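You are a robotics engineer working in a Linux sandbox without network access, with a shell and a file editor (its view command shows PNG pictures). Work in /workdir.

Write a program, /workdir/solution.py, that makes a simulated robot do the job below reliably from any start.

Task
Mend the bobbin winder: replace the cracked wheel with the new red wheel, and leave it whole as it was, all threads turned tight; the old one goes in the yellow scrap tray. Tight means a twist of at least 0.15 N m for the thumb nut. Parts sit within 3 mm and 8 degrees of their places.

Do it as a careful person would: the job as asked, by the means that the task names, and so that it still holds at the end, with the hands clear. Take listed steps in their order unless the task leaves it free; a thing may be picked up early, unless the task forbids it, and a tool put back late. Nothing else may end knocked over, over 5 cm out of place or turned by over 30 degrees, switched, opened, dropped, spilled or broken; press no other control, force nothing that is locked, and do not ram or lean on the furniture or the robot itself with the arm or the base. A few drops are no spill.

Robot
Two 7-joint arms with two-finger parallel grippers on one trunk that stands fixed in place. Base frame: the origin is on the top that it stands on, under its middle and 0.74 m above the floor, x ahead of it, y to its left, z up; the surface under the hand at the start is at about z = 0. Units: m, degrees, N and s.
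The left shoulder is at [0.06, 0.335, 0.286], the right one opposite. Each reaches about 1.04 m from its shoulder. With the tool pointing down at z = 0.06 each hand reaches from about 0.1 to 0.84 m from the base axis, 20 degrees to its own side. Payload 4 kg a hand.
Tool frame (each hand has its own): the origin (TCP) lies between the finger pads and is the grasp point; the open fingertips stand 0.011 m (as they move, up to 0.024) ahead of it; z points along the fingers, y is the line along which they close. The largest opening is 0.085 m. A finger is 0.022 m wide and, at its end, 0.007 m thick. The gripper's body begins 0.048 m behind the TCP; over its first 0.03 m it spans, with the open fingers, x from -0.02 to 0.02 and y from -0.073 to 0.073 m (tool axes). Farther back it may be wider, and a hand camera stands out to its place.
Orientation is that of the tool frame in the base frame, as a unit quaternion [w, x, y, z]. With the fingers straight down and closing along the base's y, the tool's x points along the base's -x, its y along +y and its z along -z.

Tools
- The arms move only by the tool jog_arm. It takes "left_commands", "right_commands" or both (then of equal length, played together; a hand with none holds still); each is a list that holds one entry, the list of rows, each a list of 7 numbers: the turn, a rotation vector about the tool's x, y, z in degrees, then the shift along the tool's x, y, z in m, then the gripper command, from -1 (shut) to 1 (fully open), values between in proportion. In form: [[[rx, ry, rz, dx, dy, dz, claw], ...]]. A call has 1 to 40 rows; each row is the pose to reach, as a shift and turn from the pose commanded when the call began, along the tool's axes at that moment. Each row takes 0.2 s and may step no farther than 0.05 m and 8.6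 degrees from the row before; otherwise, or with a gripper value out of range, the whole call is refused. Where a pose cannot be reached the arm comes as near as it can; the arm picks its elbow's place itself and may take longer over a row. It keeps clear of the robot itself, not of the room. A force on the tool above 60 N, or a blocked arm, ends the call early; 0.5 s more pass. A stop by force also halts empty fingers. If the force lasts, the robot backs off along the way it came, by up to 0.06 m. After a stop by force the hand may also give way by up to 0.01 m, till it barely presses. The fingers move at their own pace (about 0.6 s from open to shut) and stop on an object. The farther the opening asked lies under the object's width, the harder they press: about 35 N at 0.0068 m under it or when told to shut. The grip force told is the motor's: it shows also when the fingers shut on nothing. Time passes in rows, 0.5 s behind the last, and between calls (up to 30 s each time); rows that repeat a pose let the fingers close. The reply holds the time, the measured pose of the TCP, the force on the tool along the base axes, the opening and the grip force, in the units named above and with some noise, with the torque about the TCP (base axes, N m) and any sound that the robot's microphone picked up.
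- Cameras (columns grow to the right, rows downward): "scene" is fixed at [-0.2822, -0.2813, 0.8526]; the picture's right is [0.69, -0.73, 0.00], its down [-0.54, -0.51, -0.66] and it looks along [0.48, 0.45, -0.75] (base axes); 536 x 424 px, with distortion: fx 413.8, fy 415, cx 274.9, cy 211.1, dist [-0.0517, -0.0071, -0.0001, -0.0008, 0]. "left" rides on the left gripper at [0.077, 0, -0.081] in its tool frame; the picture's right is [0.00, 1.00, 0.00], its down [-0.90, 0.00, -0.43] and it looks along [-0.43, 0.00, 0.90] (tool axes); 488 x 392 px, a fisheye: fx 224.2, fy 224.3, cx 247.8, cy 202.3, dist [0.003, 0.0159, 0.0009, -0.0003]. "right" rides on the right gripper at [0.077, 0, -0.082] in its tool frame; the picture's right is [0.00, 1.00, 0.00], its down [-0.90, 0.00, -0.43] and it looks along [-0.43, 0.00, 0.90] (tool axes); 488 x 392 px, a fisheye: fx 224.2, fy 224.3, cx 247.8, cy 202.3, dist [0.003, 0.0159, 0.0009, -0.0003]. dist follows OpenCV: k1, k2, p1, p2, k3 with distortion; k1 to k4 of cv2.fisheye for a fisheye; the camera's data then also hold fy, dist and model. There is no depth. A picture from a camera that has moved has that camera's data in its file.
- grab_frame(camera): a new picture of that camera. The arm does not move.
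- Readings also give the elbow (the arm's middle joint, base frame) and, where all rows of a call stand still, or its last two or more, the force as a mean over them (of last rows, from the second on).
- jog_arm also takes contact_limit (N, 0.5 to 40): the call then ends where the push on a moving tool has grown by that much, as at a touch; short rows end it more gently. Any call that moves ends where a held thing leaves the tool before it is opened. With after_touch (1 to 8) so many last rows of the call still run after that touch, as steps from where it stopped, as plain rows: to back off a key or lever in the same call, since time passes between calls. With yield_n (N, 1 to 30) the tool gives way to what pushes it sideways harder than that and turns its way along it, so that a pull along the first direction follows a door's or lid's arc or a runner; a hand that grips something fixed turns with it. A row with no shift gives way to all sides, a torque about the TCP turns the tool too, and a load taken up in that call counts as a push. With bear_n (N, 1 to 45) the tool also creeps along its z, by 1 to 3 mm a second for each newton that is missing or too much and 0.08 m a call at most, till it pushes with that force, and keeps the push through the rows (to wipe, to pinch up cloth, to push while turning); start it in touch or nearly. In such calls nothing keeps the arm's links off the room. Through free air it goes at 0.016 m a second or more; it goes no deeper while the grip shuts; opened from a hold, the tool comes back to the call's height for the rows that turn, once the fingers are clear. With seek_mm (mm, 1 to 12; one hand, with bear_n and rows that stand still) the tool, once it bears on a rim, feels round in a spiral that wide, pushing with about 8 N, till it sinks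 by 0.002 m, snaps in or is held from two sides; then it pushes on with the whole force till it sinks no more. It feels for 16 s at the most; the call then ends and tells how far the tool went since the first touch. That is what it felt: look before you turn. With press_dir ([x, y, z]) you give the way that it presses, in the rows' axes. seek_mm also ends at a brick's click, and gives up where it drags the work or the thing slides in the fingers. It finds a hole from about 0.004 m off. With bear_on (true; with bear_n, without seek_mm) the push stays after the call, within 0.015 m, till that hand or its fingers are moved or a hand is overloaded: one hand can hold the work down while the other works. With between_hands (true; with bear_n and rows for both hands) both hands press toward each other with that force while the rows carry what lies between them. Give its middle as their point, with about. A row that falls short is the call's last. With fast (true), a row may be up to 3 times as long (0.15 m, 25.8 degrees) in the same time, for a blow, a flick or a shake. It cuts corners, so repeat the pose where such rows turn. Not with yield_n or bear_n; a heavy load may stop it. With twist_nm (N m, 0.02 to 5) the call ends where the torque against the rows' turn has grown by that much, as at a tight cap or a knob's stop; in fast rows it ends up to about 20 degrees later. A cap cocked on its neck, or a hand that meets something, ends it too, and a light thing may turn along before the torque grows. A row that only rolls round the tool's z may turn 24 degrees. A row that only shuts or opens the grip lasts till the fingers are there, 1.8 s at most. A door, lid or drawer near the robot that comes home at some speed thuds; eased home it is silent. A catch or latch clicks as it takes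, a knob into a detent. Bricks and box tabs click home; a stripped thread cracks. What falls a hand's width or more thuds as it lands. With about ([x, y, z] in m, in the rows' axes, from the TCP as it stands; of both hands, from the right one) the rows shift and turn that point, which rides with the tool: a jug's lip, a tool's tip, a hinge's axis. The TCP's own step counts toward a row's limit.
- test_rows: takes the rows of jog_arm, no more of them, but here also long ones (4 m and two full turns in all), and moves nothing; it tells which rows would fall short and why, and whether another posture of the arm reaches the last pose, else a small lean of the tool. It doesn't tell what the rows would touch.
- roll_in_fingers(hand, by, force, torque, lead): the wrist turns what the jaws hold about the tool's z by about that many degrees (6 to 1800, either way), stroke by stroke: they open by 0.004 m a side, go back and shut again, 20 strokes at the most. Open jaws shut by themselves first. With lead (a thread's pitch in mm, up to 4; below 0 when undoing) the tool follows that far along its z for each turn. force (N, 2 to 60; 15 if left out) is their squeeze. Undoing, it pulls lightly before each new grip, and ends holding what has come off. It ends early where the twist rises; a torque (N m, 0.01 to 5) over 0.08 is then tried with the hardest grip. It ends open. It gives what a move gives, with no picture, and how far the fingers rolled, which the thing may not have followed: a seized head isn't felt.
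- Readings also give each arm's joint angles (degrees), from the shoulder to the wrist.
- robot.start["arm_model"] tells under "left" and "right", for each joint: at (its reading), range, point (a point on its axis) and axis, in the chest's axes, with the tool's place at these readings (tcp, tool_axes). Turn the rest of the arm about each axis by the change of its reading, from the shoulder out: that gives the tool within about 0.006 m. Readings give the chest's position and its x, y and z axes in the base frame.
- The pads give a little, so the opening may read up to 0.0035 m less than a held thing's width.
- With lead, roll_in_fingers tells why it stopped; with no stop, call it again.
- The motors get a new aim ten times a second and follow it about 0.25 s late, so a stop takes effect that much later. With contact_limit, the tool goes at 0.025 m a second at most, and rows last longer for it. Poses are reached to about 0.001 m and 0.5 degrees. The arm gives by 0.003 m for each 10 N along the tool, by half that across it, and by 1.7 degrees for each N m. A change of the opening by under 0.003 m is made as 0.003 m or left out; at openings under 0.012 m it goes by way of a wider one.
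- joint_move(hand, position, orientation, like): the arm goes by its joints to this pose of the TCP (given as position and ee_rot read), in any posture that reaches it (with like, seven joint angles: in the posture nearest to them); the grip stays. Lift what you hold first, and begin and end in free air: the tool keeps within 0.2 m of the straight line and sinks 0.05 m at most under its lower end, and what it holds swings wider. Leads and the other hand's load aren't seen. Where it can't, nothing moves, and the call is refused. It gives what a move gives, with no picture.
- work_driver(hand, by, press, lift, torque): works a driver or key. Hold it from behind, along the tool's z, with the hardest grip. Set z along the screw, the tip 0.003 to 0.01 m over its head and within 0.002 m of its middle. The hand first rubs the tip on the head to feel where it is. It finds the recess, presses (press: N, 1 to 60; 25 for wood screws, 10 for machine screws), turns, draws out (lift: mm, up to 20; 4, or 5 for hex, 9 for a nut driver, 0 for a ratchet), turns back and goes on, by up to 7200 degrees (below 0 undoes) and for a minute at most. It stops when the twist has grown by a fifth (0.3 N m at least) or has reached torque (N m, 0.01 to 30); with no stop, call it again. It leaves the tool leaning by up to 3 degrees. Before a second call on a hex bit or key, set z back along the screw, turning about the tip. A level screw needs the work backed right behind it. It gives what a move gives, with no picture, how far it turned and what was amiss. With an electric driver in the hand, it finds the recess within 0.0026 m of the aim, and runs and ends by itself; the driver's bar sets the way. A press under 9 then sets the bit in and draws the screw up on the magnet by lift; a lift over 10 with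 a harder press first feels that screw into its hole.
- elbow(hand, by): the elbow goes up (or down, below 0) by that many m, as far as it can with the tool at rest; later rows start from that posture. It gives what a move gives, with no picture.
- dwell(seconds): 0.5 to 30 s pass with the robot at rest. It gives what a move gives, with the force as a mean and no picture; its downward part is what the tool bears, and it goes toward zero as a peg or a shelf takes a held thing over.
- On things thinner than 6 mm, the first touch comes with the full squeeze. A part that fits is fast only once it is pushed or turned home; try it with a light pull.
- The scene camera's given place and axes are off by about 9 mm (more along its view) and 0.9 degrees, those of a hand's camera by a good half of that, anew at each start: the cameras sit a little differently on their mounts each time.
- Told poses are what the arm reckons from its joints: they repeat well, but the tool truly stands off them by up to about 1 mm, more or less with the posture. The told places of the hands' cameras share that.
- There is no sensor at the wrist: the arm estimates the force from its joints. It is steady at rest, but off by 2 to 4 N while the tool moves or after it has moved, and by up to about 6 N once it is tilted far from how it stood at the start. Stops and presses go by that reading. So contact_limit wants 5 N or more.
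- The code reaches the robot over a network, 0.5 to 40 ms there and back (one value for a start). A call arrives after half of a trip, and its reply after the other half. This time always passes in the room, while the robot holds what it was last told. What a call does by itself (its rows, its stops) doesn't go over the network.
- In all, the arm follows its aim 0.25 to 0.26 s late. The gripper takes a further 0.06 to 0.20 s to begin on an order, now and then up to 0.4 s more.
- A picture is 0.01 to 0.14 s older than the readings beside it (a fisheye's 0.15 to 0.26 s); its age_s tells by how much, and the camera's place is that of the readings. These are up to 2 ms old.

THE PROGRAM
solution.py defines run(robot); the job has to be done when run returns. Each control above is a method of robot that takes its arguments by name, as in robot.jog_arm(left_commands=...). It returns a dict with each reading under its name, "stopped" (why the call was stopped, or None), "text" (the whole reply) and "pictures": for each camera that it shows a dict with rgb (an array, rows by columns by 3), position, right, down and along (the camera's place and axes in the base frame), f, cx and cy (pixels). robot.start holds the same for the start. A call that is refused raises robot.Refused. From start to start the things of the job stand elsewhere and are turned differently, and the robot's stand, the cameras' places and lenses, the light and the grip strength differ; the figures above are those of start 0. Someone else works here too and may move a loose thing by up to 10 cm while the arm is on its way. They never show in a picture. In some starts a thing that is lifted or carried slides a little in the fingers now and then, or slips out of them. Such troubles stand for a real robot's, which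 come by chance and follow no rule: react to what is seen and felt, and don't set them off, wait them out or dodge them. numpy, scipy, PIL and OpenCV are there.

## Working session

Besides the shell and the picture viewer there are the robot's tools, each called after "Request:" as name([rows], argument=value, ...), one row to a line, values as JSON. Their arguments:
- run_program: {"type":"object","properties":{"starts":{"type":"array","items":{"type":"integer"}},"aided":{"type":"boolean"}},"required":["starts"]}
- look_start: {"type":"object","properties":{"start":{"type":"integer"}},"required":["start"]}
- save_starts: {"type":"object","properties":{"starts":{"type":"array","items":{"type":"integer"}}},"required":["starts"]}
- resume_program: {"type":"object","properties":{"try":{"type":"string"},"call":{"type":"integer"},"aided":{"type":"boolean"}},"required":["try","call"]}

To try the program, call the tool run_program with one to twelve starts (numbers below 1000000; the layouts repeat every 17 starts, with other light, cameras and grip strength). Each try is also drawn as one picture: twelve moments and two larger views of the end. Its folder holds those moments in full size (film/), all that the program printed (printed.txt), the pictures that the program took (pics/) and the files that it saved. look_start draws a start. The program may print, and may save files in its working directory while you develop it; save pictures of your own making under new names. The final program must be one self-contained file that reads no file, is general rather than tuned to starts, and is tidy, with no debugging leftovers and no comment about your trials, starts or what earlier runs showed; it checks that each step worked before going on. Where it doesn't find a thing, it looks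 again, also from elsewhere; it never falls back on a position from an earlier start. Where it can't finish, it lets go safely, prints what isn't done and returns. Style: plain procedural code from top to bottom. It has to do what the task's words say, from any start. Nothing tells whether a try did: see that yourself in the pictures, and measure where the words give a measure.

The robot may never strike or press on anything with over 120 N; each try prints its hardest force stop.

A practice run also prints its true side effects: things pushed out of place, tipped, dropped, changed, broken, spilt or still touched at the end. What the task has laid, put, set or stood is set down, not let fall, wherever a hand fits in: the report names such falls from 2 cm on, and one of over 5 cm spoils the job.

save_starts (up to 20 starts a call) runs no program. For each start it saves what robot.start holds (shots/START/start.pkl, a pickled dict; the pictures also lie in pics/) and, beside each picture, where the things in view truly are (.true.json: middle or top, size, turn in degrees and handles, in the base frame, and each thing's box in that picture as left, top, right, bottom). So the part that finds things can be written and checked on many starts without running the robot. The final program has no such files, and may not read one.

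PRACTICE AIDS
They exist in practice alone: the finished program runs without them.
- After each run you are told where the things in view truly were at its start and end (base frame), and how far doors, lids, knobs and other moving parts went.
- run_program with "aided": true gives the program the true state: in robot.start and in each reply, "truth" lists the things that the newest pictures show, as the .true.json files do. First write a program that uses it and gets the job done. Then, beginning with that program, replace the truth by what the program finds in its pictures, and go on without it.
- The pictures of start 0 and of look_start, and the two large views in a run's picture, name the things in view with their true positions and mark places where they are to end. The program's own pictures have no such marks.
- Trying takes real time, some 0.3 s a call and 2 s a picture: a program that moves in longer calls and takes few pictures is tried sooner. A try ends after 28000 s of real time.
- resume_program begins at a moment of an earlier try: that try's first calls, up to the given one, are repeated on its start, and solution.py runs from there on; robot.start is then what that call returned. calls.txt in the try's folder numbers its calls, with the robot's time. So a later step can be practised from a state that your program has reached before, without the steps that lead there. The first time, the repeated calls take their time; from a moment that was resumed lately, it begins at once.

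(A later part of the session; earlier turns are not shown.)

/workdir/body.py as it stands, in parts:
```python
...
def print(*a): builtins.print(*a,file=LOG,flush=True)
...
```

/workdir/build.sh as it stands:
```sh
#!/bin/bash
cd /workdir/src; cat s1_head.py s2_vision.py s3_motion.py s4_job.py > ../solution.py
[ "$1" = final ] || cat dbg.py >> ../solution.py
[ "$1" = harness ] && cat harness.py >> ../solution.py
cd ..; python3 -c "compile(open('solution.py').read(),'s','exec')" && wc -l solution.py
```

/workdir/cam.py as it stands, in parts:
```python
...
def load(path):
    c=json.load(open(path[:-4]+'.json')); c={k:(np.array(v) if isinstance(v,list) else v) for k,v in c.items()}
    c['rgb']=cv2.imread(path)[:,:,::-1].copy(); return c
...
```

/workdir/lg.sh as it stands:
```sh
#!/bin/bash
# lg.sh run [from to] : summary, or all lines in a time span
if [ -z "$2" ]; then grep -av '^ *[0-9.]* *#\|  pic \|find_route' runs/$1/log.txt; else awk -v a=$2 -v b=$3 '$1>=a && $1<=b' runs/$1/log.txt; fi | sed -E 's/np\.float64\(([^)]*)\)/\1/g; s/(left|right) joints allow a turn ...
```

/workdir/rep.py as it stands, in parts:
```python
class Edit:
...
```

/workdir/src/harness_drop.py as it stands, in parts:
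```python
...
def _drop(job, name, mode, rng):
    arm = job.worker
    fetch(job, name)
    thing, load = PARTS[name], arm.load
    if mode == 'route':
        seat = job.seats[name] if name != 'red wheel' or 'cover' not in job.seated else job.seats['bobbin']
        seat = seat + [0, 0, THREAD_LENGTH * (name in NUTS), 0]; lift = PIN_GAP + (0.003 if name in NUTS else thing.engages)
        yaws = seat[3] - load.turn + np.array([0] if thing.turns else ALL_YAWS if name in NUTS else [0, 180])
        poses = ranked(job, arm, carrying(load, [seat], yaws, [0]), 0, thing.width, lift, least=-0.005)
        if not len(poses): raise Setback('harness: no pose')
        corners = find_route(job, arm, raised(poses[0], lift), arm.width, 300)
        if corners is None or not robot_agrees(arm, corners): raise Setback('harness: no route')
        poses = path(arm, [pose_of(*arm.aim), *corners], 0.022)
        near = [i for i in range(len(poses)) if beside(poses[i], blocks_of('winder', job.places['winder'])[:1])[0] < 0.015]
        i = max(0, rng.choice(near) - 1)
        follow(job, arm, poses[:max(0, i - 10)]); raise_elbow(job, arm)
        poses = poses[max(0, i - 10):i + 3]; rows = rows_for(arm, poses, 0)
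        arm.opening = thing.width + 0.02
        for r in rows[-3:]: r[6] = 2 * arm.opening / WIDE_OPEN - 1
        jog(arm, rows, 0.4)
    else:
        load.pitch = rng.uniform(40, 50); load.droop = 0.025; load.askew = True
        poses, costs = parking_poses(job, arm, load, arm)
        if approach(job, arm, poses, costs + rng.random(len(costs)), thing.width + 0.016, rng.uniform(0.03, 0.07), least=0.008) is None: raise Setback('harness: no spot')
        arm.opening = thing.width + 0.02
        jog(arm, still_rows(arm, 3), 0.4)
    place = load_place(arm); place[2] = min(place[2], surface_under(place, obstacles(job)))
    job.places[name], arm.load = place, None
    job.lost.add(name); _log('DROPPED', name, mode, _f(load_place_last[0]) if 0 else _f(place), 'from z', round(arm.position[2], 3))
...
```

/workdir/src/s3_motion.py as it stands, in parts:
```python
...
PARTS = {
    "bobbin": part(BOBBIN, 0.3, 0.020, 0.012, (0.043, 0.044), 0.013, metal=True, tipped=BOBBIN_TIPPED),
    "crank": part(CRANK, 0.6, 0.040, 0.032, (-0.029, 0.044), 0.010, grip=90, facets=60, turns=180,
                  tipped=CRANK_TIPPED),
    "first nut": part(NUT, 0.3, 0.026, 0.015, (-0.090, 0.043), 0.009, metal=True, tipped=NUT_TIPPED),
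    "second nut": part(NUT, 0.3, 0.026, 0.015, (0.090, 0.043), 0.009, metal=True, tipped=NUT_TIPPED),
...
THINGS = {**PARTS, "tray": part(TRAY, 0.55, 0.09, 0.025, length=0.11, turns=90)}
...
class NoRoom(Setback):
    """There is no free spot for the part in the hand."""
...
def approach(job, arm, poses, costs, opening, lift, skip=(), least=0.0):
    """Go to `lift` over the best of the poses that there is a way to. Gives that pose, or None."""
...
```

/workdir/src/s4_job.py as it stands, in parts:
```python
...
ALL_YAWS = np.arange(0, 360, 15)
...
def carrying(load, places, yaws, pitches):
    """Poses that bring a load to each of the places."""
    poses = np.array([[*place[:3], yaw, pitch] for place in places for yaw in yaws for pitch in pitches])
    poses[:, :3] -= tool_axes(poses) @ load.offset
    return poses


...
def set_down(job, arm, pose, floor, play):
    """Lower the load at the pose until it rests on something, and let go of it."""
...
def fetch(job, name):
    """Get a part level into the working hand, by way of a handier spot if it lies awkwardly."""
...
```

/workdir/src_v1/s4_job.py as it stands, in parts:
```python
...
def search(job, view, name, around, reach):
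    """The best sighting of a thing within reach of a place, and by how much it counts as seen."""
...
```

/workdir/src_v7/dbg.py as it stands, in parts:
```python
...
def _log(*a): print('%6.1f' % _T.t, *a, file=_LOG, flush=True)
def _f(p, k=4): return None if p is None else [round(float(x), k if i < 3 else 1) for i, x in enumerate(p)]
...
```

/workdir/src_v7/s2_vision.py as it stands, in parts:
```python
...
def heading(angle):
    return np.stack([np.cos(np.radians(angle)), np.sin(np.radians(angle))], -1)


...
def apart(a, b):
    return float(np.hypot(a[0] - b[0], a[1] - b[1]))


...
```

Request:
run_program(starts=[16,11,2,12], aided=true)

```text
start 16: the program ran to its end; ended at 953 s after 476 calls; force stops 0; side effects: none; picture: runs/033_start16/film.png
truly, at the start (base frame, m): drive wheel middle [0.21, -0.231, 0.034], turned -45.0 degrees; red wheel middle [0.065, -0.193, 0.006], turned 80.0 degrees; winder cover middle [0.23, -0.252, 0.039], turned -45.0 degrees; crank wheel middle [0.21, -0.231, 0.06], turned -45.0 degrees; orange bobbin middle [0.261, -0.282, 0.05], turned -45.0 degrees; thumb nut middle [0.167, -0.188, 0.05], turned -45.0 degrees; thumb nut middle [0.294, -0.315, 0.05], turned -45.0 degrees; cracked wheel middle [0.242, -0.263, 0.02], turned -45.0 degrees; winder scrap top [0.311, -0.409, 0.004], turned -171.0 degrees; leaflet middle [0.349, -0.142, 0.133], turned -45.0 degrees; yellow scrap tray middle [0.311, -0.409, 0.013], turned -171.0 degrees
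truly, at the end (base frame, m): drive wheel middle [0.21, -0.232, 0.034], turned -45.0 degrees; winding spindle middle [0.261, -0.282, 0.035], turned -45.0 degrees; red wheel middle [0.242, -0.263, 0.02], turned 80.0 degrees; winder cover middle [0.231, -0.252, 0.038], turned -45.0 degrees; crank wheel middle [0.21, -0.232, 0.06], turned -45.0 degrees; orange bobbin middle [0.261, -0.283, 0.05], turned -45.0 degrees; thumb nut middle [0.167, -0.188, 0.05], turned 12.0 degrees; thumb nut middle [0.294, -0.315, 0.05], turned 23.0 degrees; cracked wheel middle [0.314, -0.409, 0.01], turned -76.0 degrees; winder scrap top [0.311, -0.409, 0.004], turned -171.0 degrees; leaflet middle [0.349, -0.142, 0.133], turned -45.0 degrees; yellow scrap tray middle [0.311, -0.409, 0.013], turned -171.0 degrees
Setback: there was no footing for the cover.
Setback: the red wheel is not where it was.
Setback: the crank is not where it was.
The winder is mended and the cracked wheel is in the tray.

start 11: the program ran to its end; ended at 983 s after 474 calls; force stops 0; side effects: none; picture: runs/033_start11/film.png
truly, at the start (base frame, m): drive wheel middle [0.21, -0.231, 0.034], turned -45.0 degrees; red wheel middle [0.172, -0.412, 0.006], turned 58.0 degrees; winder cover middle [0.23, -0.252, 0.039], turned -45.0 degrees; crank wheel middle [0.21, -0.231, 0.06], turned -45.0 degrees; orange bobbin middle [0.261, -0.282, 0.05], turned -45.0 degrees; thumb nut middle [0.167, -0.188, 0.05], turned -45.0 degrees; thumb nut middle [0.294, -0.315, 0.05], turned -45.0 degrees; cracked wheel middle [0.242, -0.263, 0.02], turned -45.0 degrees; winder scrap top [0.421, -0.499, 0.004], turned -45.0 degrees; yellow scrap tray middle [0.421, -0.499, 0.013], turned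 -45.0 degrees; leaflet middle [0.328, -0.098, 0.133], turned -36.0 degrees
truly, at the end (base frame, m): drive wheel middle [0.21, -0.231, 0.034], turned -46.0 degrees; winding spindle middle [0.261, -0.282, 0.035], turned -45.0 degrees; red wheel middle [0.242, -0.263, 0.02], turned 147.0 degrees; winder cover middle [0.23, -0.252, 0.038], turned -45.0 degrees; crank wheel middle [0.211, -0.231, 0.06], turned -46.0 degrees; orange bobbin middle [0.26, -0.283, 0.05], turned -30.0 degrees; thumb nut middle [0.167, -0.188, 0.05], turned 11.0 degrees; thumb nut middle [0.294, -0.315, 0.05], turned 19.0 degrees; cracked wheel middle [0.417, -0.495, 0.01], turned -43.0 degrees; winder scrap top [0.421, -0.499, 0.004], turned -45.0 degrees; leaflet middle [0.328, -0.098, 0.133], turned -36.0 degrees; yellow scrap tray middle [0.421, -0.499, 0.013], turned -45.0 degrees
Setback: the first nut is not where it was.
The winder is mended and the cracked wheel is in the tray.

start 2: the program ran to its end; ended at 343 s after 164 calls; force stops 0; side effects: winder bobbin is still touched; picture: runs/033_start2/film.png
truly, at the start (base frame, m): drive wheel middle [0.21, -0.231, 0.034], turned -45.0 degrees; red wheel middle [0.073, -0.126, 0.006], turned 15.0 degrees; winder cover middle [0.23, -0.252, 0.039], turned -45.0 degrees; crank wheel middle [0.21, -0.231, 0.06], turned -45.0 degrees; orange bobbin middle [0.261, -0.282, 0.05], turned -45.0 degrees; thumb nut middle [0.167, -0.188, 0.05], turned -45.0 degrees; thumb nut middle [0.294, -0.315, 0.05], turned -45.0 degrees; cracked wheel middle [0.242, -0.263, 0.02], turned -45.0 degrees; winder scrap top [0.367, -0.378, 0.004], turned 32.0 degrees; leaflet middle [0.371, -0.116, 0.133], turned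 -45.0 degrees; yellow scrap tray middle [0.367, -0.378, 0.013], turned 32.0 degrees
truly, at the end (base frame, m): drive wheel middle [0.21, -0.231, 0.034], turned -45.0 degrees; winding spindle middle [0.261, -0.282, 0.035], turned -45.0 degrees; red wheel middle [0.073, -0.126, 0.006], turned 15.0 degrees; winder cover middle [0.23, -0.252, 0.039], turned -45.0 degrees; crank wheel middle [0.141, -0.101, 0.016], turned -30.0 degrees; orange bobbin middle [0.081, -0.192, 0.041], turned -45.0 degrees; thumb nut middle [0.02, -0.176, 0.007], turned -43.0 degrees; thumb nut middle [0.005, -0.115, 0.007], turned -30.0 degrees; cracked wheel middle [0.242, -0.263, 0.02], turned -45.0 degrees; winder scrap top [0.367, -0.378, 0.004], turned 32.0 degrees; leaflet middle [0.371, -0.116, 0.133], turned -45.0 degrees; yellow scrap tray middle [0.367, -0.378, 0.013], turned 32.0 degrees
   ~~~~~~~~^^^^^^^^^^^^^^^^^^^^^^
  File "solution.py", line 1490, in persist
    return step(job, *arguments)
  File "solution.py", line 1635, in _intrude
    set_down(job, arm, pose, 0, 0.014)
    ~~~~~~~~^^^^^^^^^^^^^^^^^^^^^^^^^^
  File "solution.py", line 1573, in g
    try: r = f(*a, **k)
             ~^^^^^^^^^
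  File "solution.py", line 1088, in set_down
    touched = feel(job, arm, at_height(pose, min(arm.position[2], pose[2] + leeway)), raised(pose, -0.008), 6)
                                                                  ~~~~^^^
TypeError: 'NoneType' object is not subscriptable

start 12: the program ran to its end; ended at 330 s after 159 calls; force stops 0; side effects: winder nut1 is still touched; picture: runs/033_start12/film.png
truly, at the start (base frame, m): drive wheel middle [0.21, -0.231, 0.034], turned -45.0 degrees; winding spindle middle [0.261, -0.282, 0.035], turned -45.0 degrees; red wheel middle [0.047, -0.17, 0.006], turned 28.0 degrees; winder cover middle [0.23, -0.252, 0.039], turned -45.0 degrees; crank wheel middle [0.21, -0.231, 0.06], turned -45.0 degrees; orange bobbin middle [0.261, -0.282, 0.05], turned -45.0 degrees; thumb nut middle [0.167, -0.188, 0.05], turned -45.0 degrees; thumb nut middle [0.294, -0.315, 0.05], turned -45.0 degrees; cracked wheel middle [0.242, -0.263, 0.02], turned -45.0 degrees; winder scrap top [0.421, -0.499, 0.004], turned -45.0 degrees; leaflet middle [0.386, -0.111, 0.133], turned -38.0 degrees; yellow scrap tray middle [0.421, -0.499, 0.013], turned -45.0 degrees
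truly, at the end (base frame, m): drive wheel middle [0.21, -0.231, 0.034], turned -45.0 degrees; winding spindle middle [0.261, -0.282, 0.035], turned -45.0 degrees; red wheel middle [0.047, -0.17, 0.006], turned 28.0 degrees; winder cover middle [0.23, -0.252, 0.039], turned -45.0 degrees; crank wheel middle [0.095, -0.117, 0.016], turned -15.0 degrees; orange bobbin middle [0.335, -0.252, 0.006], turned -120.0 degrees; thumb nut middle [0.095, -0.192, 0.007], turned -59.0 degrees; thumb nut middle [0.29, -0.207, 0.042], turned -74.0 degrees; cracked wheel middle [0.242, -0.263, 0.02], turned -45.0 degrees; winder scrap top [0.421, -0.499, 0.004], turned -45.0 degrees; leaflet middle [0.386, -0.111, 0.133], turned -38.0 degrees; yellow scrap tray middle [0.421, -0.499, 0.013], turned -45.0 degrees
   ~~~~~~~~^^^^^^^^^^^^^^^^^^^^^^
  File "solution.py", line 1490, in persist
    return step(job, *arguments)
  File "solution.py", line 1635, in _intrude
    set_down(job, arm, pose, 0, 0.014)
    ~~~~~~~~^^^^^^^^^^^^^^^^^^^^^^^^^^
  File "solution.py", line 1573, in g
    try: r = f(*a, **k)
             ~^^^^^^^^^
  File "solution.py", line 1088, in set_down
    touched = feel(job, arm, at_height(pose, min(arm.position[2], pose[2] + leeway)), raised(pose, -0.008), 6)
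                                                                  ~~~~^^^
TypeError: 'NoneType' object is not subscriptable
```

```bash
cd /workdir && for s in 16 11 2 12; do echo "--- $s"; W=400 ./lg.sh 033_start$s | grep -a 'reserved' | sed 's/.*reserved/reserved/'; W=150 ./lg.sh 033_start$s | awk '/===== _intrude/{f=1} /===== scrap/{f=0} f' | grep -a 'INTRUDED\|approach\|!!\|test:\|NONE' | head -12; done; W=400 ./lg.sh 032_start1002 | grep -a 'reserved' | sed 's/.*reserved/reserved/'
```

```text
--- 16
reserved {'cover': [0.0052, -0.1466, 210.2419]}
 352.7 approach left [0.0717, -0.1931, 0.0259, 315.0, 0.0] 
 361.3 approach left [0.0403, -0.1261, 0.0262, 270.0, 0.0] 
 367.4 INTRUDED red wheel [0.0404, -0.1269, 0.0, 314.8] believed [0.0717, -0.1931, 0.0, 0.0]
 371.3 approach left [0.2302, -0.2516, 0.0589, -44.8, 0.0] 
 385.4 approach left [0.0054, -0.1464, 0.025, 225.2, 0.0] 
 389.6 !! Setback there was no footing for the cover in set_down
 397.2 approach left [-0.1295, -0.1016, 0.025, 180.2, 0.0] 
--- 11
reserved {'cracked wheel': [0.214, -0.3571, 239.2912], 'cover': [0.034, -0.1771, 224.2912]}
 335.6   test: left hand would fall short: row 5, 6, 7, 8 (row 5: the arm would meet the robot's body; short by 0.01 m and 59.0 degrees; another postu
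 335.6   test: left hand would fall short: row 5, 6, 7 (row 5: the arm would meet the robot's body; short by 0.01 m and 66.0 degrees; another posture 
 342.3 approach left [0.0939, -0.192, 0.0267, -30.9, 0.0] 
 350.1 approach left [0.0675, -0.1444, 0.0266, 300.0, 0.0] 
 356.3 INTRUDED first nut [0.0675, -0.1445, 0.0, -30.0] believed [0.0939, -0.192, 0.0, -135.9]
 358.7 approach left [0.229, -0.2521, 0.0589, -45.7, 0.0] 
 374.6 approach left [0.019, -0.1921, 0.0248, 239.3, 0.0] 
--- 2
reserved {'cover': [0.1849, -0.3562, 300.0205]}
 337.3 approach left [0.0807, -0.1917, 0.0267, -44.8, 0.0] 
 342.9 approach left None 
--- 12
reserved {'cracked wheel': [0.3799, -0.2967, 225.0043], 'cover': [0.1849, -0.3567, 300.0043]}
 324.4 approach left [0.2903, -0.2066, 0.0267, 240.0, 0.0] 
 329.8 approach left None 
reserved {'cover': [0.0051, -0.1473, 224.7358]}
```

```bash
cd /workdir && cat > src/harness.py <<'EOF'


# ================= practice harness: puts a part on the cover's spot behind the program's back (not part of the final program)
def _intrude(job):
    arm = job.worker; rng = np.random.default_rng(int(abs(job.places['winder'][0]) * 1e7))
    x, y, yaw = job.reserved['cover'][0][:3]
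    name = min((n for n in PARTS if n not in job.seated), key=lambda n: apart(job.places[n], (x, y)) + 0.05 * rng.random())
    old = job.places[name].copy(); fetch(job, name); load = arm.load
    spots = [[*(np.array([x, y]) + u * heading(yaw)), 0] for u in (0, 0.01, -0.01, 0.03, -0.03)]
    pose = approach(job, arm, carrying(load, spots, ALL_YAWS, [0]), 0, PARTS[name].width + 0.016, 0.035, least=0.004)
    if pose is None: return park(job, arm, arm)
    set_down(job, arm, pose, 0, 0.014)
    _log('INTRUDED', name, _f(job.places[name]), 'believed', _f(old)); job.places[name] = old
_park = park
def park(job, arm, taker):
    if arm.load.name == 'cover' and job.blocked: raise NoRoom('harness: no room for the cover')
    _park(job, arm, taker)
STEPS = STEPS[:5] + [('harness', _intrude, ())] + STEPS[5:9]
EOF
./build.sh harness
```

```text
1642 solution.py
```

Request:
run_program(starts=[16,11,2], aided=true)

```text
start 16: the program ran to its end; ended at 603 s after 360 calls; force stops 0; side effects: none; picture: runs/034_start16/film.png
truly, at the start (base frame, m): drive wheel middle [0.21, -0.231, 0.034], turned -45.0 degrees; red wheel middle [0.065, -0.193, 0.006], turned 80.0 degrees; winder cover middle [0.23, -0.252, 0.039], turned -45.0 degrees; crank wheel middle [0.21, -0.231, 0.06], turned -45.0 degrees; orange bobbin middle [0.261, -0.282, 0.05], turned -45.0 degrees; thumb nut middle [0.167, -0.188, 0.05], turned -45.0 degrees; thumb nut middle [0.294, -0.315, 0.05], turned -45.0 degrees; cracked wheel middle [0.242, -0.263, 0.02], turned -45.0 degrees; winder scrap top [0.311, -0.409, 0.004], turned -171.0 degrees; leaflet middle [0.349, -0.142, 0.133], turned -45.0 degrees; yellow scrap tray middle [0.311, -0.409, 0.013], turned -171.0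 degrees
truly, at the end (base frame, m): drive wheel middle [0.21, -0.231, 0.034], turned -45.0 degrees; winding spindle middle [0.261, -0.282, 0.035], turned -45.0 degrees; red wheel middle [0.242, -0.263, 0.02], turned -174.0 degrees; winder cover middle [0.231, -0.252, 0.039], turned -44.0 degrees; crank wheel middle [0.095, -0.148, 0.016], turned 15.0 degrees; orange bobbin middle [0.186, -0.357, 0.006], turned -45.0 degrees; thumb nut middle [0.185, -0.313, 0.007], turned 31.0 degrees; thumb nut middle [0.126, 0.078, 0.007], turned -45.0 degrees; cracked wheel middle [0.31, -0.409, 0.01], turned -75.0 degrees; winder scrap top [0.311, -0.409, 0.004], turned -171.0 degrees; leaflet middle [0.349, -0.142, 0.133], turned -45.0 degrees; yellow scrap tray middle [0.311, -0.409, 0.013], turned -171.0 degrees
Setback: there was no footing for the cover.
Setback: harness: no room for the cover.
The winder is mended and the cracked wheel is in the tray.

start 11: the program ran to its end; ended at 2252 s after 1090 calls; force stops 0; side effects: none; picture: runs/034_start11/film.png
truly, at the start (base frame, m): drive wheel middle [0.21, -0.231, 0.034], turned -45.0 degrees; red wheel middle [0.172, -0.412, 0.006], turned 58.0 degrees; winder cover middle [0.23, -0.252, 0.039], turned -45.0 degrees; crank wheel middle [0.21, -0.231, 0.06], turned -45.0 degrees; orange bobbin middle [0.261, -0.282, 0.05], turned -45.0 degrees; thumb nut middle [0.167, -0.188, 0.05], turned -45.0 degrees; thumb nut middle [0.294, -0.315, 0.05], turned -45.0 degrees; cracked wheel middle [0.242, -0.263, 0.02], turned -45.0 degrees; winder scrap top [0.421, -0.499, 0.004], turned -45.0 degrees; yellow scrap tray middle [0.421, -0.499, 0.013], turned -45.0 degrees; leaflet middle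 [0.328, -0.098, 0.133], turned -36.0 degrees
truly, at the end (base frame, m): drive wheel middle [0.012, -0.153, 0.034], turned -124.0 degrees; winding spindle middle [0.261, -0.282, 0.035], turned -40.0 degrees; red wheel middle [0.004, -0.061, 0.017], turned 142.0 degrees; winder cover middle [0.012, -0.143, 0.011], turned -136.0 degrees; crank wheel middle [-0.016, -0.111, 0.016], turned -15.0 degrees; orange bobbin middle [0.365, -0.297, 0.006], turned -120.0 degrees; thumb nut middle [0.095, -0.19, 0.007], turned -58.0 degrees; thumb nut middle [0.148, -0.321, 0.007], turned 57.0 degrees; cracked wheel middle [0.414, -0.495, 0.01], turned -44.0 degrees; winder scrap top [0.421, -0.499, 0.004], turned -45.0 degrees; leaflet middle [0.328, -0.098, 0.133], turned -36.0 degrees; yellow scrap tray middle [0.421, -0.499, 0.013], turned -45.0 degrees
Setback: there was no footing for the cover.
Setback: harness: no room for the cover.
Setback: the cover slipped out of the fingers.
Setback: the cover was not between the fingers.
Setback: the cover slipped out of the fingers.
Setback: the cover is caught.
Setback: the cover was not between the fingers.
Setback: the cover was not between the fingers.
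Setback: there was no footing for the cover.
Setback: harness: no room for the cover.
Setback: harness: no room for the cover.
Setback: harness: no room for the cover.
While clearing the hands: harness: no room for the cover
Stopped because harness: no room for the cover. Not done: fit the cover.

start 2: the program ran to its end; ended at 687 s after 457 calls; force stops 0; side effects: none; picture: runs/034_start2/film.png
truly, at the start (base frame, m): drive wheel middle [0.21, -0.231, 0.034], turned -45.0 degrees; red wheel middle [0.073, -0.126, 0.006], turned 15.0 degrees; winder cover middle [0.23, -0.252, 0.039], turned -45.0 degrees; crank wheel middle [0.21, -0.231, 0.06], turned -45.0 degrees; orange bobbin middle [0.261, -0.282, 0.05], turned -45.0 degrees; thumb nut middle [0.167, -0.188, 0.05], turned -45.0 degrees; thumb nut middle [0.294, -0.315, 0.05], turned -45.0 degrees; cracked wheel middle [0.242, -0.263, 0.02], turned -45.0 degrees; winder scrap top [0.367, -0.378, 0.004], turned 32.0 degrees; leaflet middle [0.371, -0.116, 0.133], turned -45.0 degrees; yellow scrap tray middle [0.367, -0.378, 0.013], turned 32.0 degrees
truly, at the end (base frame, m): drive wheel middle [0.21, -0.231, 0.034], turned -45.0 degrees; winding spindle middle [0.261, -0.282, 0.035], turned -45.0 degrees; red wheel middle [0.242, -0.263, 0.02], turned 105.0 degrees; winder cover middle [0.23, -0.253, 0.039], turned -45.0 degrees; crank wheel middle [0.14, -0.102, 0.016], turned -30.0 degrees; orange bobbin middle [0.081, -0.193, 0.006], turned -45.0 degrees; thumb nut middle [0.02, -0.176, 0.007], turned -44.0 degrees; thumb nut middle [0.005, -0.117, 0.007], turned -29.0 degrees; cracked wheel middle [0.367, -0.378, 0.01], turned -61.0 degrees; winder scrap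 top [0.367, -0.378, 0.004], turned 32.0 degrees; leaflet middle [0.371, -0.116, 0.133], turned -45.0 degrees; yellow scrap tray middle [0.367, -0.378, 0.013], turned 32.0 degrees
Setback: there was no footing for the cover.
Setback: harness: no room for the cover.
Setback: there was no footing for the cover.
Setback: harness: no room for the cover.
The winder is mended and the cracked wheel is in the tray.
```

```bash
cd /workdir && W=200 ./lg.sh 034_start11 | awk '/===== put_back \(.cover/{f=1} f' | grep -a 'hold\|!!\|search_all\|push_home\|sight\|approach.*None' | awk '{k=$2 $3 $4 $5 $6; if (k!=p) print; p=k}' | head -48 | cut -c1-175
```

```text
 616.2 hold cover [-0.2  0.  24.6] pitch 0.0 -> 0 
 624.1 !! Setback the cover slipped out of the fingers in follow
 635.0 search_all ('cover', 0, [0.1453, -0.2976, 0.01, -46.8], 0.31, 'TRUE [0.148, -0.298] z[0.0, 0.026] yaw -46.0 tilt 156 d=[-2.7, 0.4]') cpu 2.3
 635.0 approach left None 
 644.5 hold cover [-41.9  -0.   43.7] pitch -8.0 -> -8 askew
 686.2 search_all ('cover', 0, [0.1527, -0.0977, 0.0368, 96.5], -0.01, 'TRUE [0.033, -0.167] z[0.0, 0.044] yaw -136.0 tilt 90 d=[119.7, 69.3]') cpu 19.4
 729.3 search_all ('cover', 0, [0.1426, -0.0999, 0.0488, 89.9], -0.02, 'TRUE [0.033, -0.167] z[0.0, 0.044] yaw -136.0 tilt 90 d=[109.6, 67.1]') cpu 19.3
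 799.0 search_all ('cover', 0, [0.1514, -0.0958, 0.0486, -87.6], -0.03, 'TRUE [0.033, -0.167] z[0.0, 0.044] yaw -136.0 tilt 90 d=[118.4, 71.2]') cpu 19.6
 858.5 search_all ('cover', 0, [0.1489, -0.0833, 0.0378, -84.7], -0.02, 'TRUE [0.033, -0.167] z[0.0, 0.044] yaw -136.0 tilt 90 d=[115.9, 83.7]') cpu 20.3
 916.5 search_all ('cover', 0, [0.4592, 0.1334, 0.0, -115.6], -0.29, 'TRUE [0.033, -0.167] z[0.0, 0.044] yaw -136.0 tilt 90 d=[426.2, 300.4]') cpu 2.5
 932.9 !! Setback the cover was not between the fingers in close_on
 946.0 search_all ('cover', 0, [0.212, -0.2169, 0.0472, 134.0], 0.02, 'TRUE [0.033, -0.167] z[0.0, 0.044] yaw -136.0 tilt 90 d=[179.0, -49.9]') cpu 19.9
 991.3 search_all ('cover', 0, [0.2295, -0.2305, 0.0183, 134.0], 0.01, 'TRUE [0.033, -0.167] z[0.0, 0.044] yaw -136.0 tilt 90 d=[196.5, -63.5]') cpu 18.9
1055.8 search_all ('cover', 0, [0.1475, -0.0881, 0.0425, -87.2], -0.02, 'TRUE [0.033, -0.167] z[0.0, 0.044] yaw -136.0 tilt 90 d=[114.5, 78.9]') cpu 18.7
1122.3 search_all ('cover', 0, [0.2278, -0.2329, 0.0129, 133.8], 0.09, 'TRUE [0.033, -0.167] z[0.0, 0.044] yaw -136.0 tilt 90 d=[194.8, -65.9]') cpu 19.2
1180.9 search_all ('cover', 0, [0.1481, -0.0946, 0.0492, -86.9], -0.04, 'TRUE [0.033, -0.167] z[0.0, 0.044] yaw -136.0 tilt 90 d=[115.1, 72.4]') cpu 20.1
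1211.2 hold cover [20.3  0.  28.4] pitch 0.0 -> 0 askew
1219.3 !! Setback the cover slipped out of the fingers in follow
1235.4 search_all ('cover', 0, [0.2016, -0.2349, 0.0186, -40.3], 0.01, 'TRUE [0.033, -0.167] z[0.0, 0.044] yaw -136.0 tilt 90 d=[168.6, -67.9]') cpu 21.7
1271.9 search_all ('cover', 0, [0.2024, -0.2245, 0.0134, 140.2], -0.03, 'TRUE [0.033, -0.167] z[0.0, 0.044] yaw -136.0 tilt 90 d=[169.4, -57.5]') cpu 22.0
1334.1 search_all ('cover', 0, [0.1515, -0.0938, 0.0248, 90.6], -0.03, 'TRUE [0.033, -0.167] z[0.0, 0.044] yaw -136.0 tilt 90 d=[118.5, 73.2]') cpu 20.1
1391.3 search_all ('cover', 0, [0.173, -0.1423, 0.0426, 107.8], -0.03, 'TRUE [0.033, -0.167] z[0.0, 0.044] yaw -136.0 tilt 90 d=[140.0, 24.7]') cpu 18.2
1442.6 search_all ('cover', 0, [0.4163, 0.177, 0.0, 101.5], -0.27, 'TRUE [0.033, -0.167] z[0.0, 0.044] yaw -136.0 tilt 90 d=[383.3, 344.0]') cpu 2.2
1457.4 hold cover [-42.5   0.   25.1] pitch 0.0 -> 0 askew
1461.3 !! Setback the cover is caught in pick
1470.2 search_all ('cover', 0, [0.2287, -0.2522, 0.0366, -45.4], 0.05, 'TRUE [0.033, -0.167] z[0.0, 0.044] yaw -136.0 tilt 90 d=[195.7, -85.2]') cpu 28.4
1510.5 search_all ('cover', 0, [0.2267, -0.2518, 0.0412, -45.8], 0.07, 'TRUE [0.033, -0.167] z[0.0, 0.044] yaw -136.0 tilt 90 d=[193.7, -84.8]') cpu 33.3
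1589.0 search_all ('cover', 0, [0.1475, -0.0731, 0.0162, -90.0], -0.02, 'TRUE [0.033, -0.167] z[0.0, 0.044] yaw -136.0 tilt 90 d=[114.5, 93.9]') cpu 19.7
1648.0 search_all ('cover', 0, [0.2306, -0.2527, 0.0314, -45.4], 0.08, 'TRUE [0.033, -0.167] z[0.0, 0.044] yaw -136.0 tilt 90 d=[197.6, -85.7]') cpu 29.2
1710.4 search_all ('cover', 0, [0.4136, 0.1907, 0.0, -80.4], -0.27, 'TRUE [0.033, -0.167] z[0.0, 0.044] yaw -136.0 tilt 90 d=[380.6, 357.7]') cpu 2.6
1727.2 !! Setback the cover was not between the fingers in close_on
1738.6 search_all ('cover', 0, [0.2278, -0.253, 0.0378, -45.9], 0.07, 'TRUE [0.033, -0.167] z[0.0, 0.044] yaw -136.0 tilt 90 d=[194.8, -86.0]') cpu 29.3
1777.1 search_all ('cover', 0, [0.2284, -0.253, 0.0367, -46.3], 0.05, 'TRUE [0.033, -0.167] z[0.0, 0.044] yaw -136.0 tilt 90 d=[195.4, -86.0]') cpu 27.3
1842.8 search_all ('cover', 0, [0.154, -0.0977, 0.0337, 95.6], -0.0, 'TRUE [0.033, -0.167] z[0.0, 0.044] yaw -136.0 tilt 90 d=[121.0, 69.3]') cpu 19.7
1896.9 search_all ('cover', 0, [0.2289, -0.2508, 0.0298, -45.6], 0.05, 'TRUE [0.033, -0.167] z[0.0, 0.044] yaw -136.0 tilt 90 d=[195.9, -83.8]') cpu 25.0
1958.6 search_all ('cover', 0, [0.4695, 0.1249, 0.0, 105.3], -0.28, 'TRUE [0.033, -0.167] z[0.0, 0.044] yaw -136.0 tilt 90 d=[436.5, 291.9]') cpu 2.5
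1974.8 !! Setback the cover was not between the fingers in close_on
1982.2 search_all ('cover', 0, [0.2278, -0.2525, 0.0294, -46.5], 0.04, 'TRUE [0.033, -0.167] z[0.0, 0.044] yaw -136.0 tilt 90 d=[194.8, -85.5]') cpu 27.1
2020.7 search_all ('cover', 0, [0.2285, -0.2522, 0.0368, -45.6], 0.05, 'TRUE [0.033, -0.167] z[0.0, 0.044] yaw -136.0 tilt 90 d=[195.5, -85.2]') cpu 28.3
2088.8 search_all ('cover', 0, [0.1521, -0.0949, 0.043, -85.4], -0.01, 'TRUE [0.033, -0.167] z[0.0, 0.044] yaw -136.0 tilt 90 d=[119.1, 72.1]') cpu 18.9
2143.9 search_all ('cover', 0, [0.2291, -0.2519, 0.0325, -46.1], 0.07, 'TRUE [0.033, -0.167] z[0.0, 0.044] yaw -136.0 tilt 90 d=[196.1, -84.9]') cpu 27.8
2204.2 search_all ('cover', 0, [0.4164, 0.1799, 0.0, 107.6], -0.25, 'TRUE [0.033, -0.167] z[0.0, 0.044] yaw -136.0 tilt 90 d=[383.4, 346.9]') cpu 2.5
2220.3 hold cover [21.2 -0.  25.7] pitch 0.0 -> 0 askew
2236.6 !! Setback there was no footing for the cover in set_down
```

View /workdir/runs/034_start11/film.png

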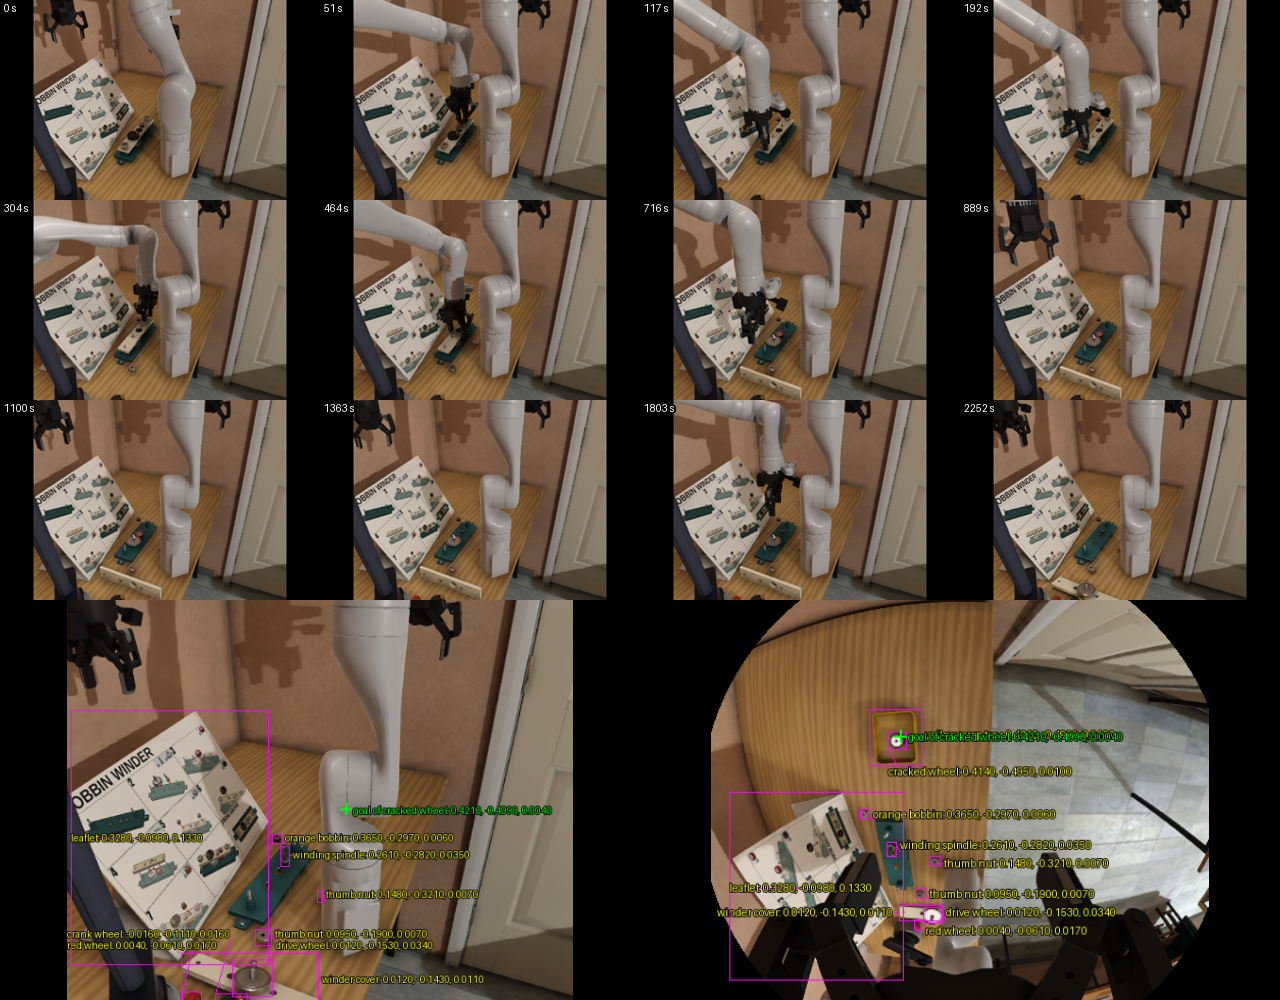

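```bash
cd /workdir; grep -a "RESULT cover" runs/*/log.txt | sed -E 's/runs\/|\/log.txt//g' | cut -c1-140; echo; grep -a "the cover slipped" runs/*/printed.txt | cut -d/ -f2 | uniq -c | tr '\n' ' '; echo; python3 - <<'EOF'
import glob,re
for name in ('cover','tray'):
    good,bad,unk=[],[],[]
    for f in sorted(glob.glob('runs/0[123]*/log.txt')):
        if f[5:8]<'016': continue
        for l in open(f,errors='ignore'):
            m=re.search(r"search_all \('%s', \d+, \[([^\]]*)\], (?:np.float64\()?(-?[\d.]+)\)?, '(.*)'"%name,l)
            if not m: continue
            d=re.search(r'tilt (\d+) d=\[(-?[\d.]+), (-?[\d.]+)\]',m[3]); z=float(m[1].split(',')[2]); s=float(m[2])
            (unk if not d else good if abs(float(d[2]))+abs(float(d[3]))<20 else bad).append((s,z)+((int(d[1]),) if d else ()))
    print(name,'good',sorted(good)[:14],len(good)); print(' bad',sorted(bad)[-6:],len(bad)); print(' unknown',sorted(unk)[:12],len(unk))
EOF
```

```text
      1 022_start220       2 034_start11 
cover good [(0.31, 0.01, 156), (0.34, 0.0334, 0), (0.35, 0.034, 0), (0.36, 0.0356, 0), (0.39, 0.0332, 0), (0.45, 0.0, 0), (0.46, 0.0, 0), (0.47, 0.0, 0), (0.51, 0.0, 0)] 9
 bad [(0.05, 0.0368, 90), (0.07, 0.0325, 90), (0.07, 0.0378, 90), (0.07, 0.0412, 90), (0.08, 0.0314, 90), (0.09, 0.0129, 90)] 30
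 unknown [(0.49, 0.0), (0.53, 0.0)] 2
tray good [(0.51, 0.0, 0), (0.54, 0.0, 0), (0.56, 0.0, 0)] 3
 bad [(-0.07, 0.0, 0), (-0.07, 0.0, 0), (-0.06, 0.0, 0), (-0.05, 0.0, 0), (-0.05, 0.0, 0), (0.01, 0.0, 0)] 75
 unknown [] 0
```

```bash
cd /workdir && grep -ah "slipped" runs/0{1,2,3}*/printed.txt | sort | uniq -c | sort -rn | head -12; cat > /tmp/e4.py <<'EOF'
from rep import Edit
e=Edit('s4_job.py')
e('''    more setbacks there have been, the better a sighting has to be to end the search."""''','''    more setbacks there have been, the better a sighting has to be to end the search. A small part
    may be half hidden, so a faint sighting is worth a try; a big thing has to show plainly."""''')
e('''best = job.active, [], (job.places[name], -1.0, 0)
''','''best = job.active, [], (job.places[name], -1.0, 0)
    faintest = 0.15 if THINGS[name].length else -0.15
''')
e('if best[1] > min(0.2, 0.08 + 0.03 * job.setbacks):','if best[1] > np.clip(0.08 + 0.03 * job.setbacks, faintest, 0.2):')
e('if best[1] < -0.15:','if best[1] < faintest:')
EOF
PYTHONPATH=. python3 /tmp/e4.py; cp src/harness.py src/harness_intrude.py; cp src/harness_drop.py src/harness.py
python3 - <<'EOF'
s=open('/workdir/src/harness.py').read()
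s=s.replace("i = max(0, rng.choice(near) - 1)","i = max(0, rng.integers(len(poses) // 4, len(poses)) - 1)")
import re
s=re.sub(r"_HARNESS = dict.*","_HARNESS = dict(steps=6, cycles=6, names=['cover'], modes=['route'])",s)
open('/workdir/src/harness.py','w').write(s)
EOF
./build.sh harness
```

```text
      6 Setback: the first nut slipped out of the fingers.
      3 Setback: the red wheel slipped out of the fingers.
      3 Setback: the cover slipped out of the fingers.
      2 Setback: the bobbin slipped out of the fingers.
      1 Setback: the second nut slipped out of the fingers.
      1 Setback: the crank slipped out of the fingers.
1683 solution.py
```

Request:
run_program(starts=[11,4,3,9], aided=true)

```text
start 11: the program ran to its end; ended at 1020 s after 583 calls; force stops 0; side effects: winder nut0 on the floor; picture: runs/035_start11/film.png
truly, at the start (base frame, m): drive wheel middle [0.21, -0.231, 0.034], turned -45.0 degrees; red wheel middle [0.172, -0.412, 0.006], turned 58.0 degrees; winder cover middle [0.23, -0.252, 0.039], turned -45.0 degrees; crank wheel middle [0.21, -0.231, 0.06], turned -45.0 degrees; orange bobbin middle [0.261, -0.282, 0.05], turned -45.0 degrees; thumb nut middle [0.167, -0.188, 0.05], turned -45.0 degrees; thumb nut middle [0.294, -0.315, 0.05], turned -45.0 degrees; cracked wheel middle [0.242, -0.263, 0.02], turned -45.0 degrees; winder scrap top [0.421, -0.499, 0.004], turned -45.0 degrees; yellow scrap tray middle [0.421, -0.499, 0.013], turned -45.0 degrees; leaflet middle [0.328, -0.098, 0.133], turned -36.0 degrees
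truly, at the end (base frame, m): drive wheel middle [0.21, -0.232, 0.034], turned -41.0 degrees; winding spindle middle [0.261, -0.282, 0.035], turned -46.0 degrees; red wheel middle [0.172, -0.412, 0.006], turned 58.0 degrees; winder cover middle [0.035, -0.177, 0.005], turned 60.0 degrees; crank wheel middle [-0.062, -0.151, 0.016], turned -26.0 degrees; orange bobbin middle [0.365, -0.297, 0.006], turned -135.0 degrees; thumb nut middle [0.186, -0.313, 0.007], turned 76.0 degrees; cracked wheel middle [0.242, -0.263, 0.02], turned -46.0 degrees; winder scrap top [0.421, -0.499, 0.004], turned -45.0 degrees; leaflet middle [0.328, -0.098, 0.133], turned -36.0 degrees; yellow scrap tray middle [0.421, -0.499, 0.013], turned -45.0 degrees
Setback: the left hand did not get where it was sent.
Setback: the cover slipped out of the fingers.
Setback: the cover slipped out of the fingers.
...ff.
The winder is mended and the cracked wheel is in the tray.

start 4: the program ran to its end; ended at 684 s after 426 calls; force stops 0; side effects: none; picture: runs/035_start4/film.png
truly, at the start (base frame, m): drive wheel middle [0.21, -0.231, 0.034], turned -45.0 degrees; red wheel middle [0.302, -0.199, 0.006], turned -90.0 degrees; winder cover middle [0.23, -0.252, 0.039], turned -45.0 degrees; crank wheel middle [0.21, -0.231, 0.06], turned -45.0 degrees; orange bobbin middle [0.261, -0.282, 0.05], turned -45.0 degrees; thumb nut middle [0.167, -0.188, 0.05], turned -45.0 degrees; thumb nut middle [0.294, -0.315, 0.05], turned -45.0 degrees; cracked wheel middle [0.242, -0.263, 0.02], turned -45.0 degrees; winder scrap top [0.205, -0.373, 0.004], turned -129.0 degrees; leaflet middle [0.456, -0.109, 0.133], turned -46.0 degrees; yellow scrap tray middle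 [0.205, -0.373, 0.013], turned -129.0 degrees
truly, at the end (base frame, m): drive wheel middle [0.21, -0.231, 0.034], turned -47.0 degrees; winding spindle middle [0.261, -0.282, 0.035], turned -45.0 degrees; red wheel middle [0.302, -0.199, 0.006], turned -90.0 degrees; winder cover middle [0.065, -0.147, 0.005], turned -120.0 degrees; crank wheel middle [0.245, -0.132, 0.016], turned -15.0 degrees; orange bobbin middle [0.351, -0.252, 0.006], turned -105.0 degrees; thumb nut middle [0.17, -0.102, 0.007], turned -75.0 degrees; thumb nut middle [0.395, -0.282, 0.007], turned 30.0 degrees; cracked wheel middle [0.242, -0.263, 0.02], turned -45.0 degrees; winder scrap top [0.205, -0.373, 0.004], turned -129.0 degrees; leaflet middle [0.456, -0.109, 0.133], turned -46.0 degrees
.ff..f
The winder is mended and the cracked wheel is in the tray.

start 3: the program ran to its end; ended at 517 s after 329 calls; force stops 0; side effects: none; picture: runs/035_start3/film.png
truly, at the start (base frame, m): drive wheel middle [0.185, 0.188, 0.034], turned -90.0 degrees; winding spindle middle [0.185, 0.116, 0.035], turned -90.0 degrees; red wheel middle [0.003, 0.21, 0.006], turned 159.0 degrees; winder cover middle [0.185, 0.159, 0.039], turned -90.0 degrees; crank wheel middle [0.185, 0.188, 0.06], turned -90.0 degrees; orange bobbin middle [0.185, 0.116, 0.05], turned -90.0 degrees; thumb nut middle [0.185, 0.249, 0.05], turned -90.0 degrees; thumb nut middle [0.185, 0.069, 0.05], turned -90.0 degrees; cracked wheel middle [0.185, 0.143, 0.02], turned -90.0 degrees; winder scrap top [0.145, -0.15, 0.004], turned -90.0 degrees; leaflet middle [0.478, 0.202, 0.133], turned -80.0 degrees; yellow scrap tray middle [0.145, -0.15, 0.013], turned -90.0 degrees
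truly, at the end (base frame, m): drive wheel middle [0.185, 0.188, 0.034], turned -90.0 degrees; winding spindle middle [0.185, 0.116, 0.035], turned -90.0 degrees; red wheel middle [0.003, 0.21, 0.006], turned 159.0 degrees; winder cover middle [0.25, 0.166, 0.005], turned -90.0 degrees; crank wheel middle [0.08, 0.189, 0.016], turned -44.0 degrees; orange bobbin middle [0.08, 0.13, 0.006], turned -75.0 degrees; thumb nut middle [0.23, 0.324, 0.007], turned -15.0 degrees; thumb nut middle [0.23, -0.006, 0.007], turned -48.0 degrees; cracked wheel middle [0.185, 0.143, 0.02], turned -90.0 degrees; winder scrap top [0.145, -0.15, 0.004], turned -90.0 degrees; leaflet middle [0.478, 0.202, 0.133], turned -80.0 degrees
Setback: the cover could not be brought within reach.
Setback: the cover could not be brought within reach.
Setback: the cover could not be brought within reach.
Setback: the cover could not be brought within reach.
Setback: the cover could not be brought within reach.
Setback: the cover could not be brought within reach.
Setback: the cover could not be brought within reach.
Setback: the cover could not be brought within reach.
Setback: the cover could not be brought within reach.
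Setback: the cover could not be brought within reach.
X
The winder is mended and the cracked wheel is in the tray.

start 9: the program ran to its end; ended at 748 s after 470 calls; force stops 0; side effects: none; picture: runs/035_start9/film.png
truly, at the start (base frame, m): drive wheel middle [0.21, -0.231, 0.034], turned -45.0 degrees; red wheel middle [0.246, -0.123, 0.006], turned -38.0 degrees; winder cover middle [0.23, -0.252, 0.039], turned -45.0 degrees; crank wheel middle [0.21, -0.231, 0.06], turned -45.0 degrees; orange bobbin middle [0.261, -0.282, 0.05], turned -45.0 degrees; thumb nut middle [0.167, -0.188, 0.05], turned -45.0 degrees; thumb nut middle [0.294, -0.315, 0.05], turned -45.0 degrees; cracked wheel middle [0.242, -0.263, 0.02], turned -45.0 degrees; winder scrap top [0.421, -0.499, 0.004], turned -45.0 degrees; leaflet middle [0.526, -0.128, 0.133], turned -38.0 degrees; yellow scrap tray middle [0.421, -0.499, 0.013], turned -45.0 degrees
truly, at the end (base frame, m): drive wheel middle [0.21, -0.231, 0.034], turned -45.0 degrees; winding spindle middle [0.26, -0.282, 0.035], turned -45.0 degrees; red wheel middle [0.246, -0.123, 0.006], turned -38.0 degrees; winder cover middle [0.065, -0.146, 0.005], turned -120.0 degrees; crank wheel middle [0.185, -0.087, 0.016], turned 0.0 degrees; orange bobbin middle [0.335, -0.207, 0.006], turned -45.0 degrees; thumb nut middle [0.289, -0.177, 0.007], turned -14.0 degrees; thumb nut middle [0.184, -0.357, 0.007], turned 1.0 degrees; cracked wheel middle [0.242, -0.263, 0.02], turned -45.0 degrees; winder scrap top [0.421, -0.499, 0.004], turned -45.0 degrees; leaflet middle [0.526, -0.128, 0.133], turned -38.0 degrees; yellow scrap tray middle [0.421, -0.499, 0.013], turned -45.0 degrees
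Setback: the cover slipped out of the fingers.
Setback: the cover was not between the fingers.
...fff
The winder is mended and the cracked wheel is in the tray.
```

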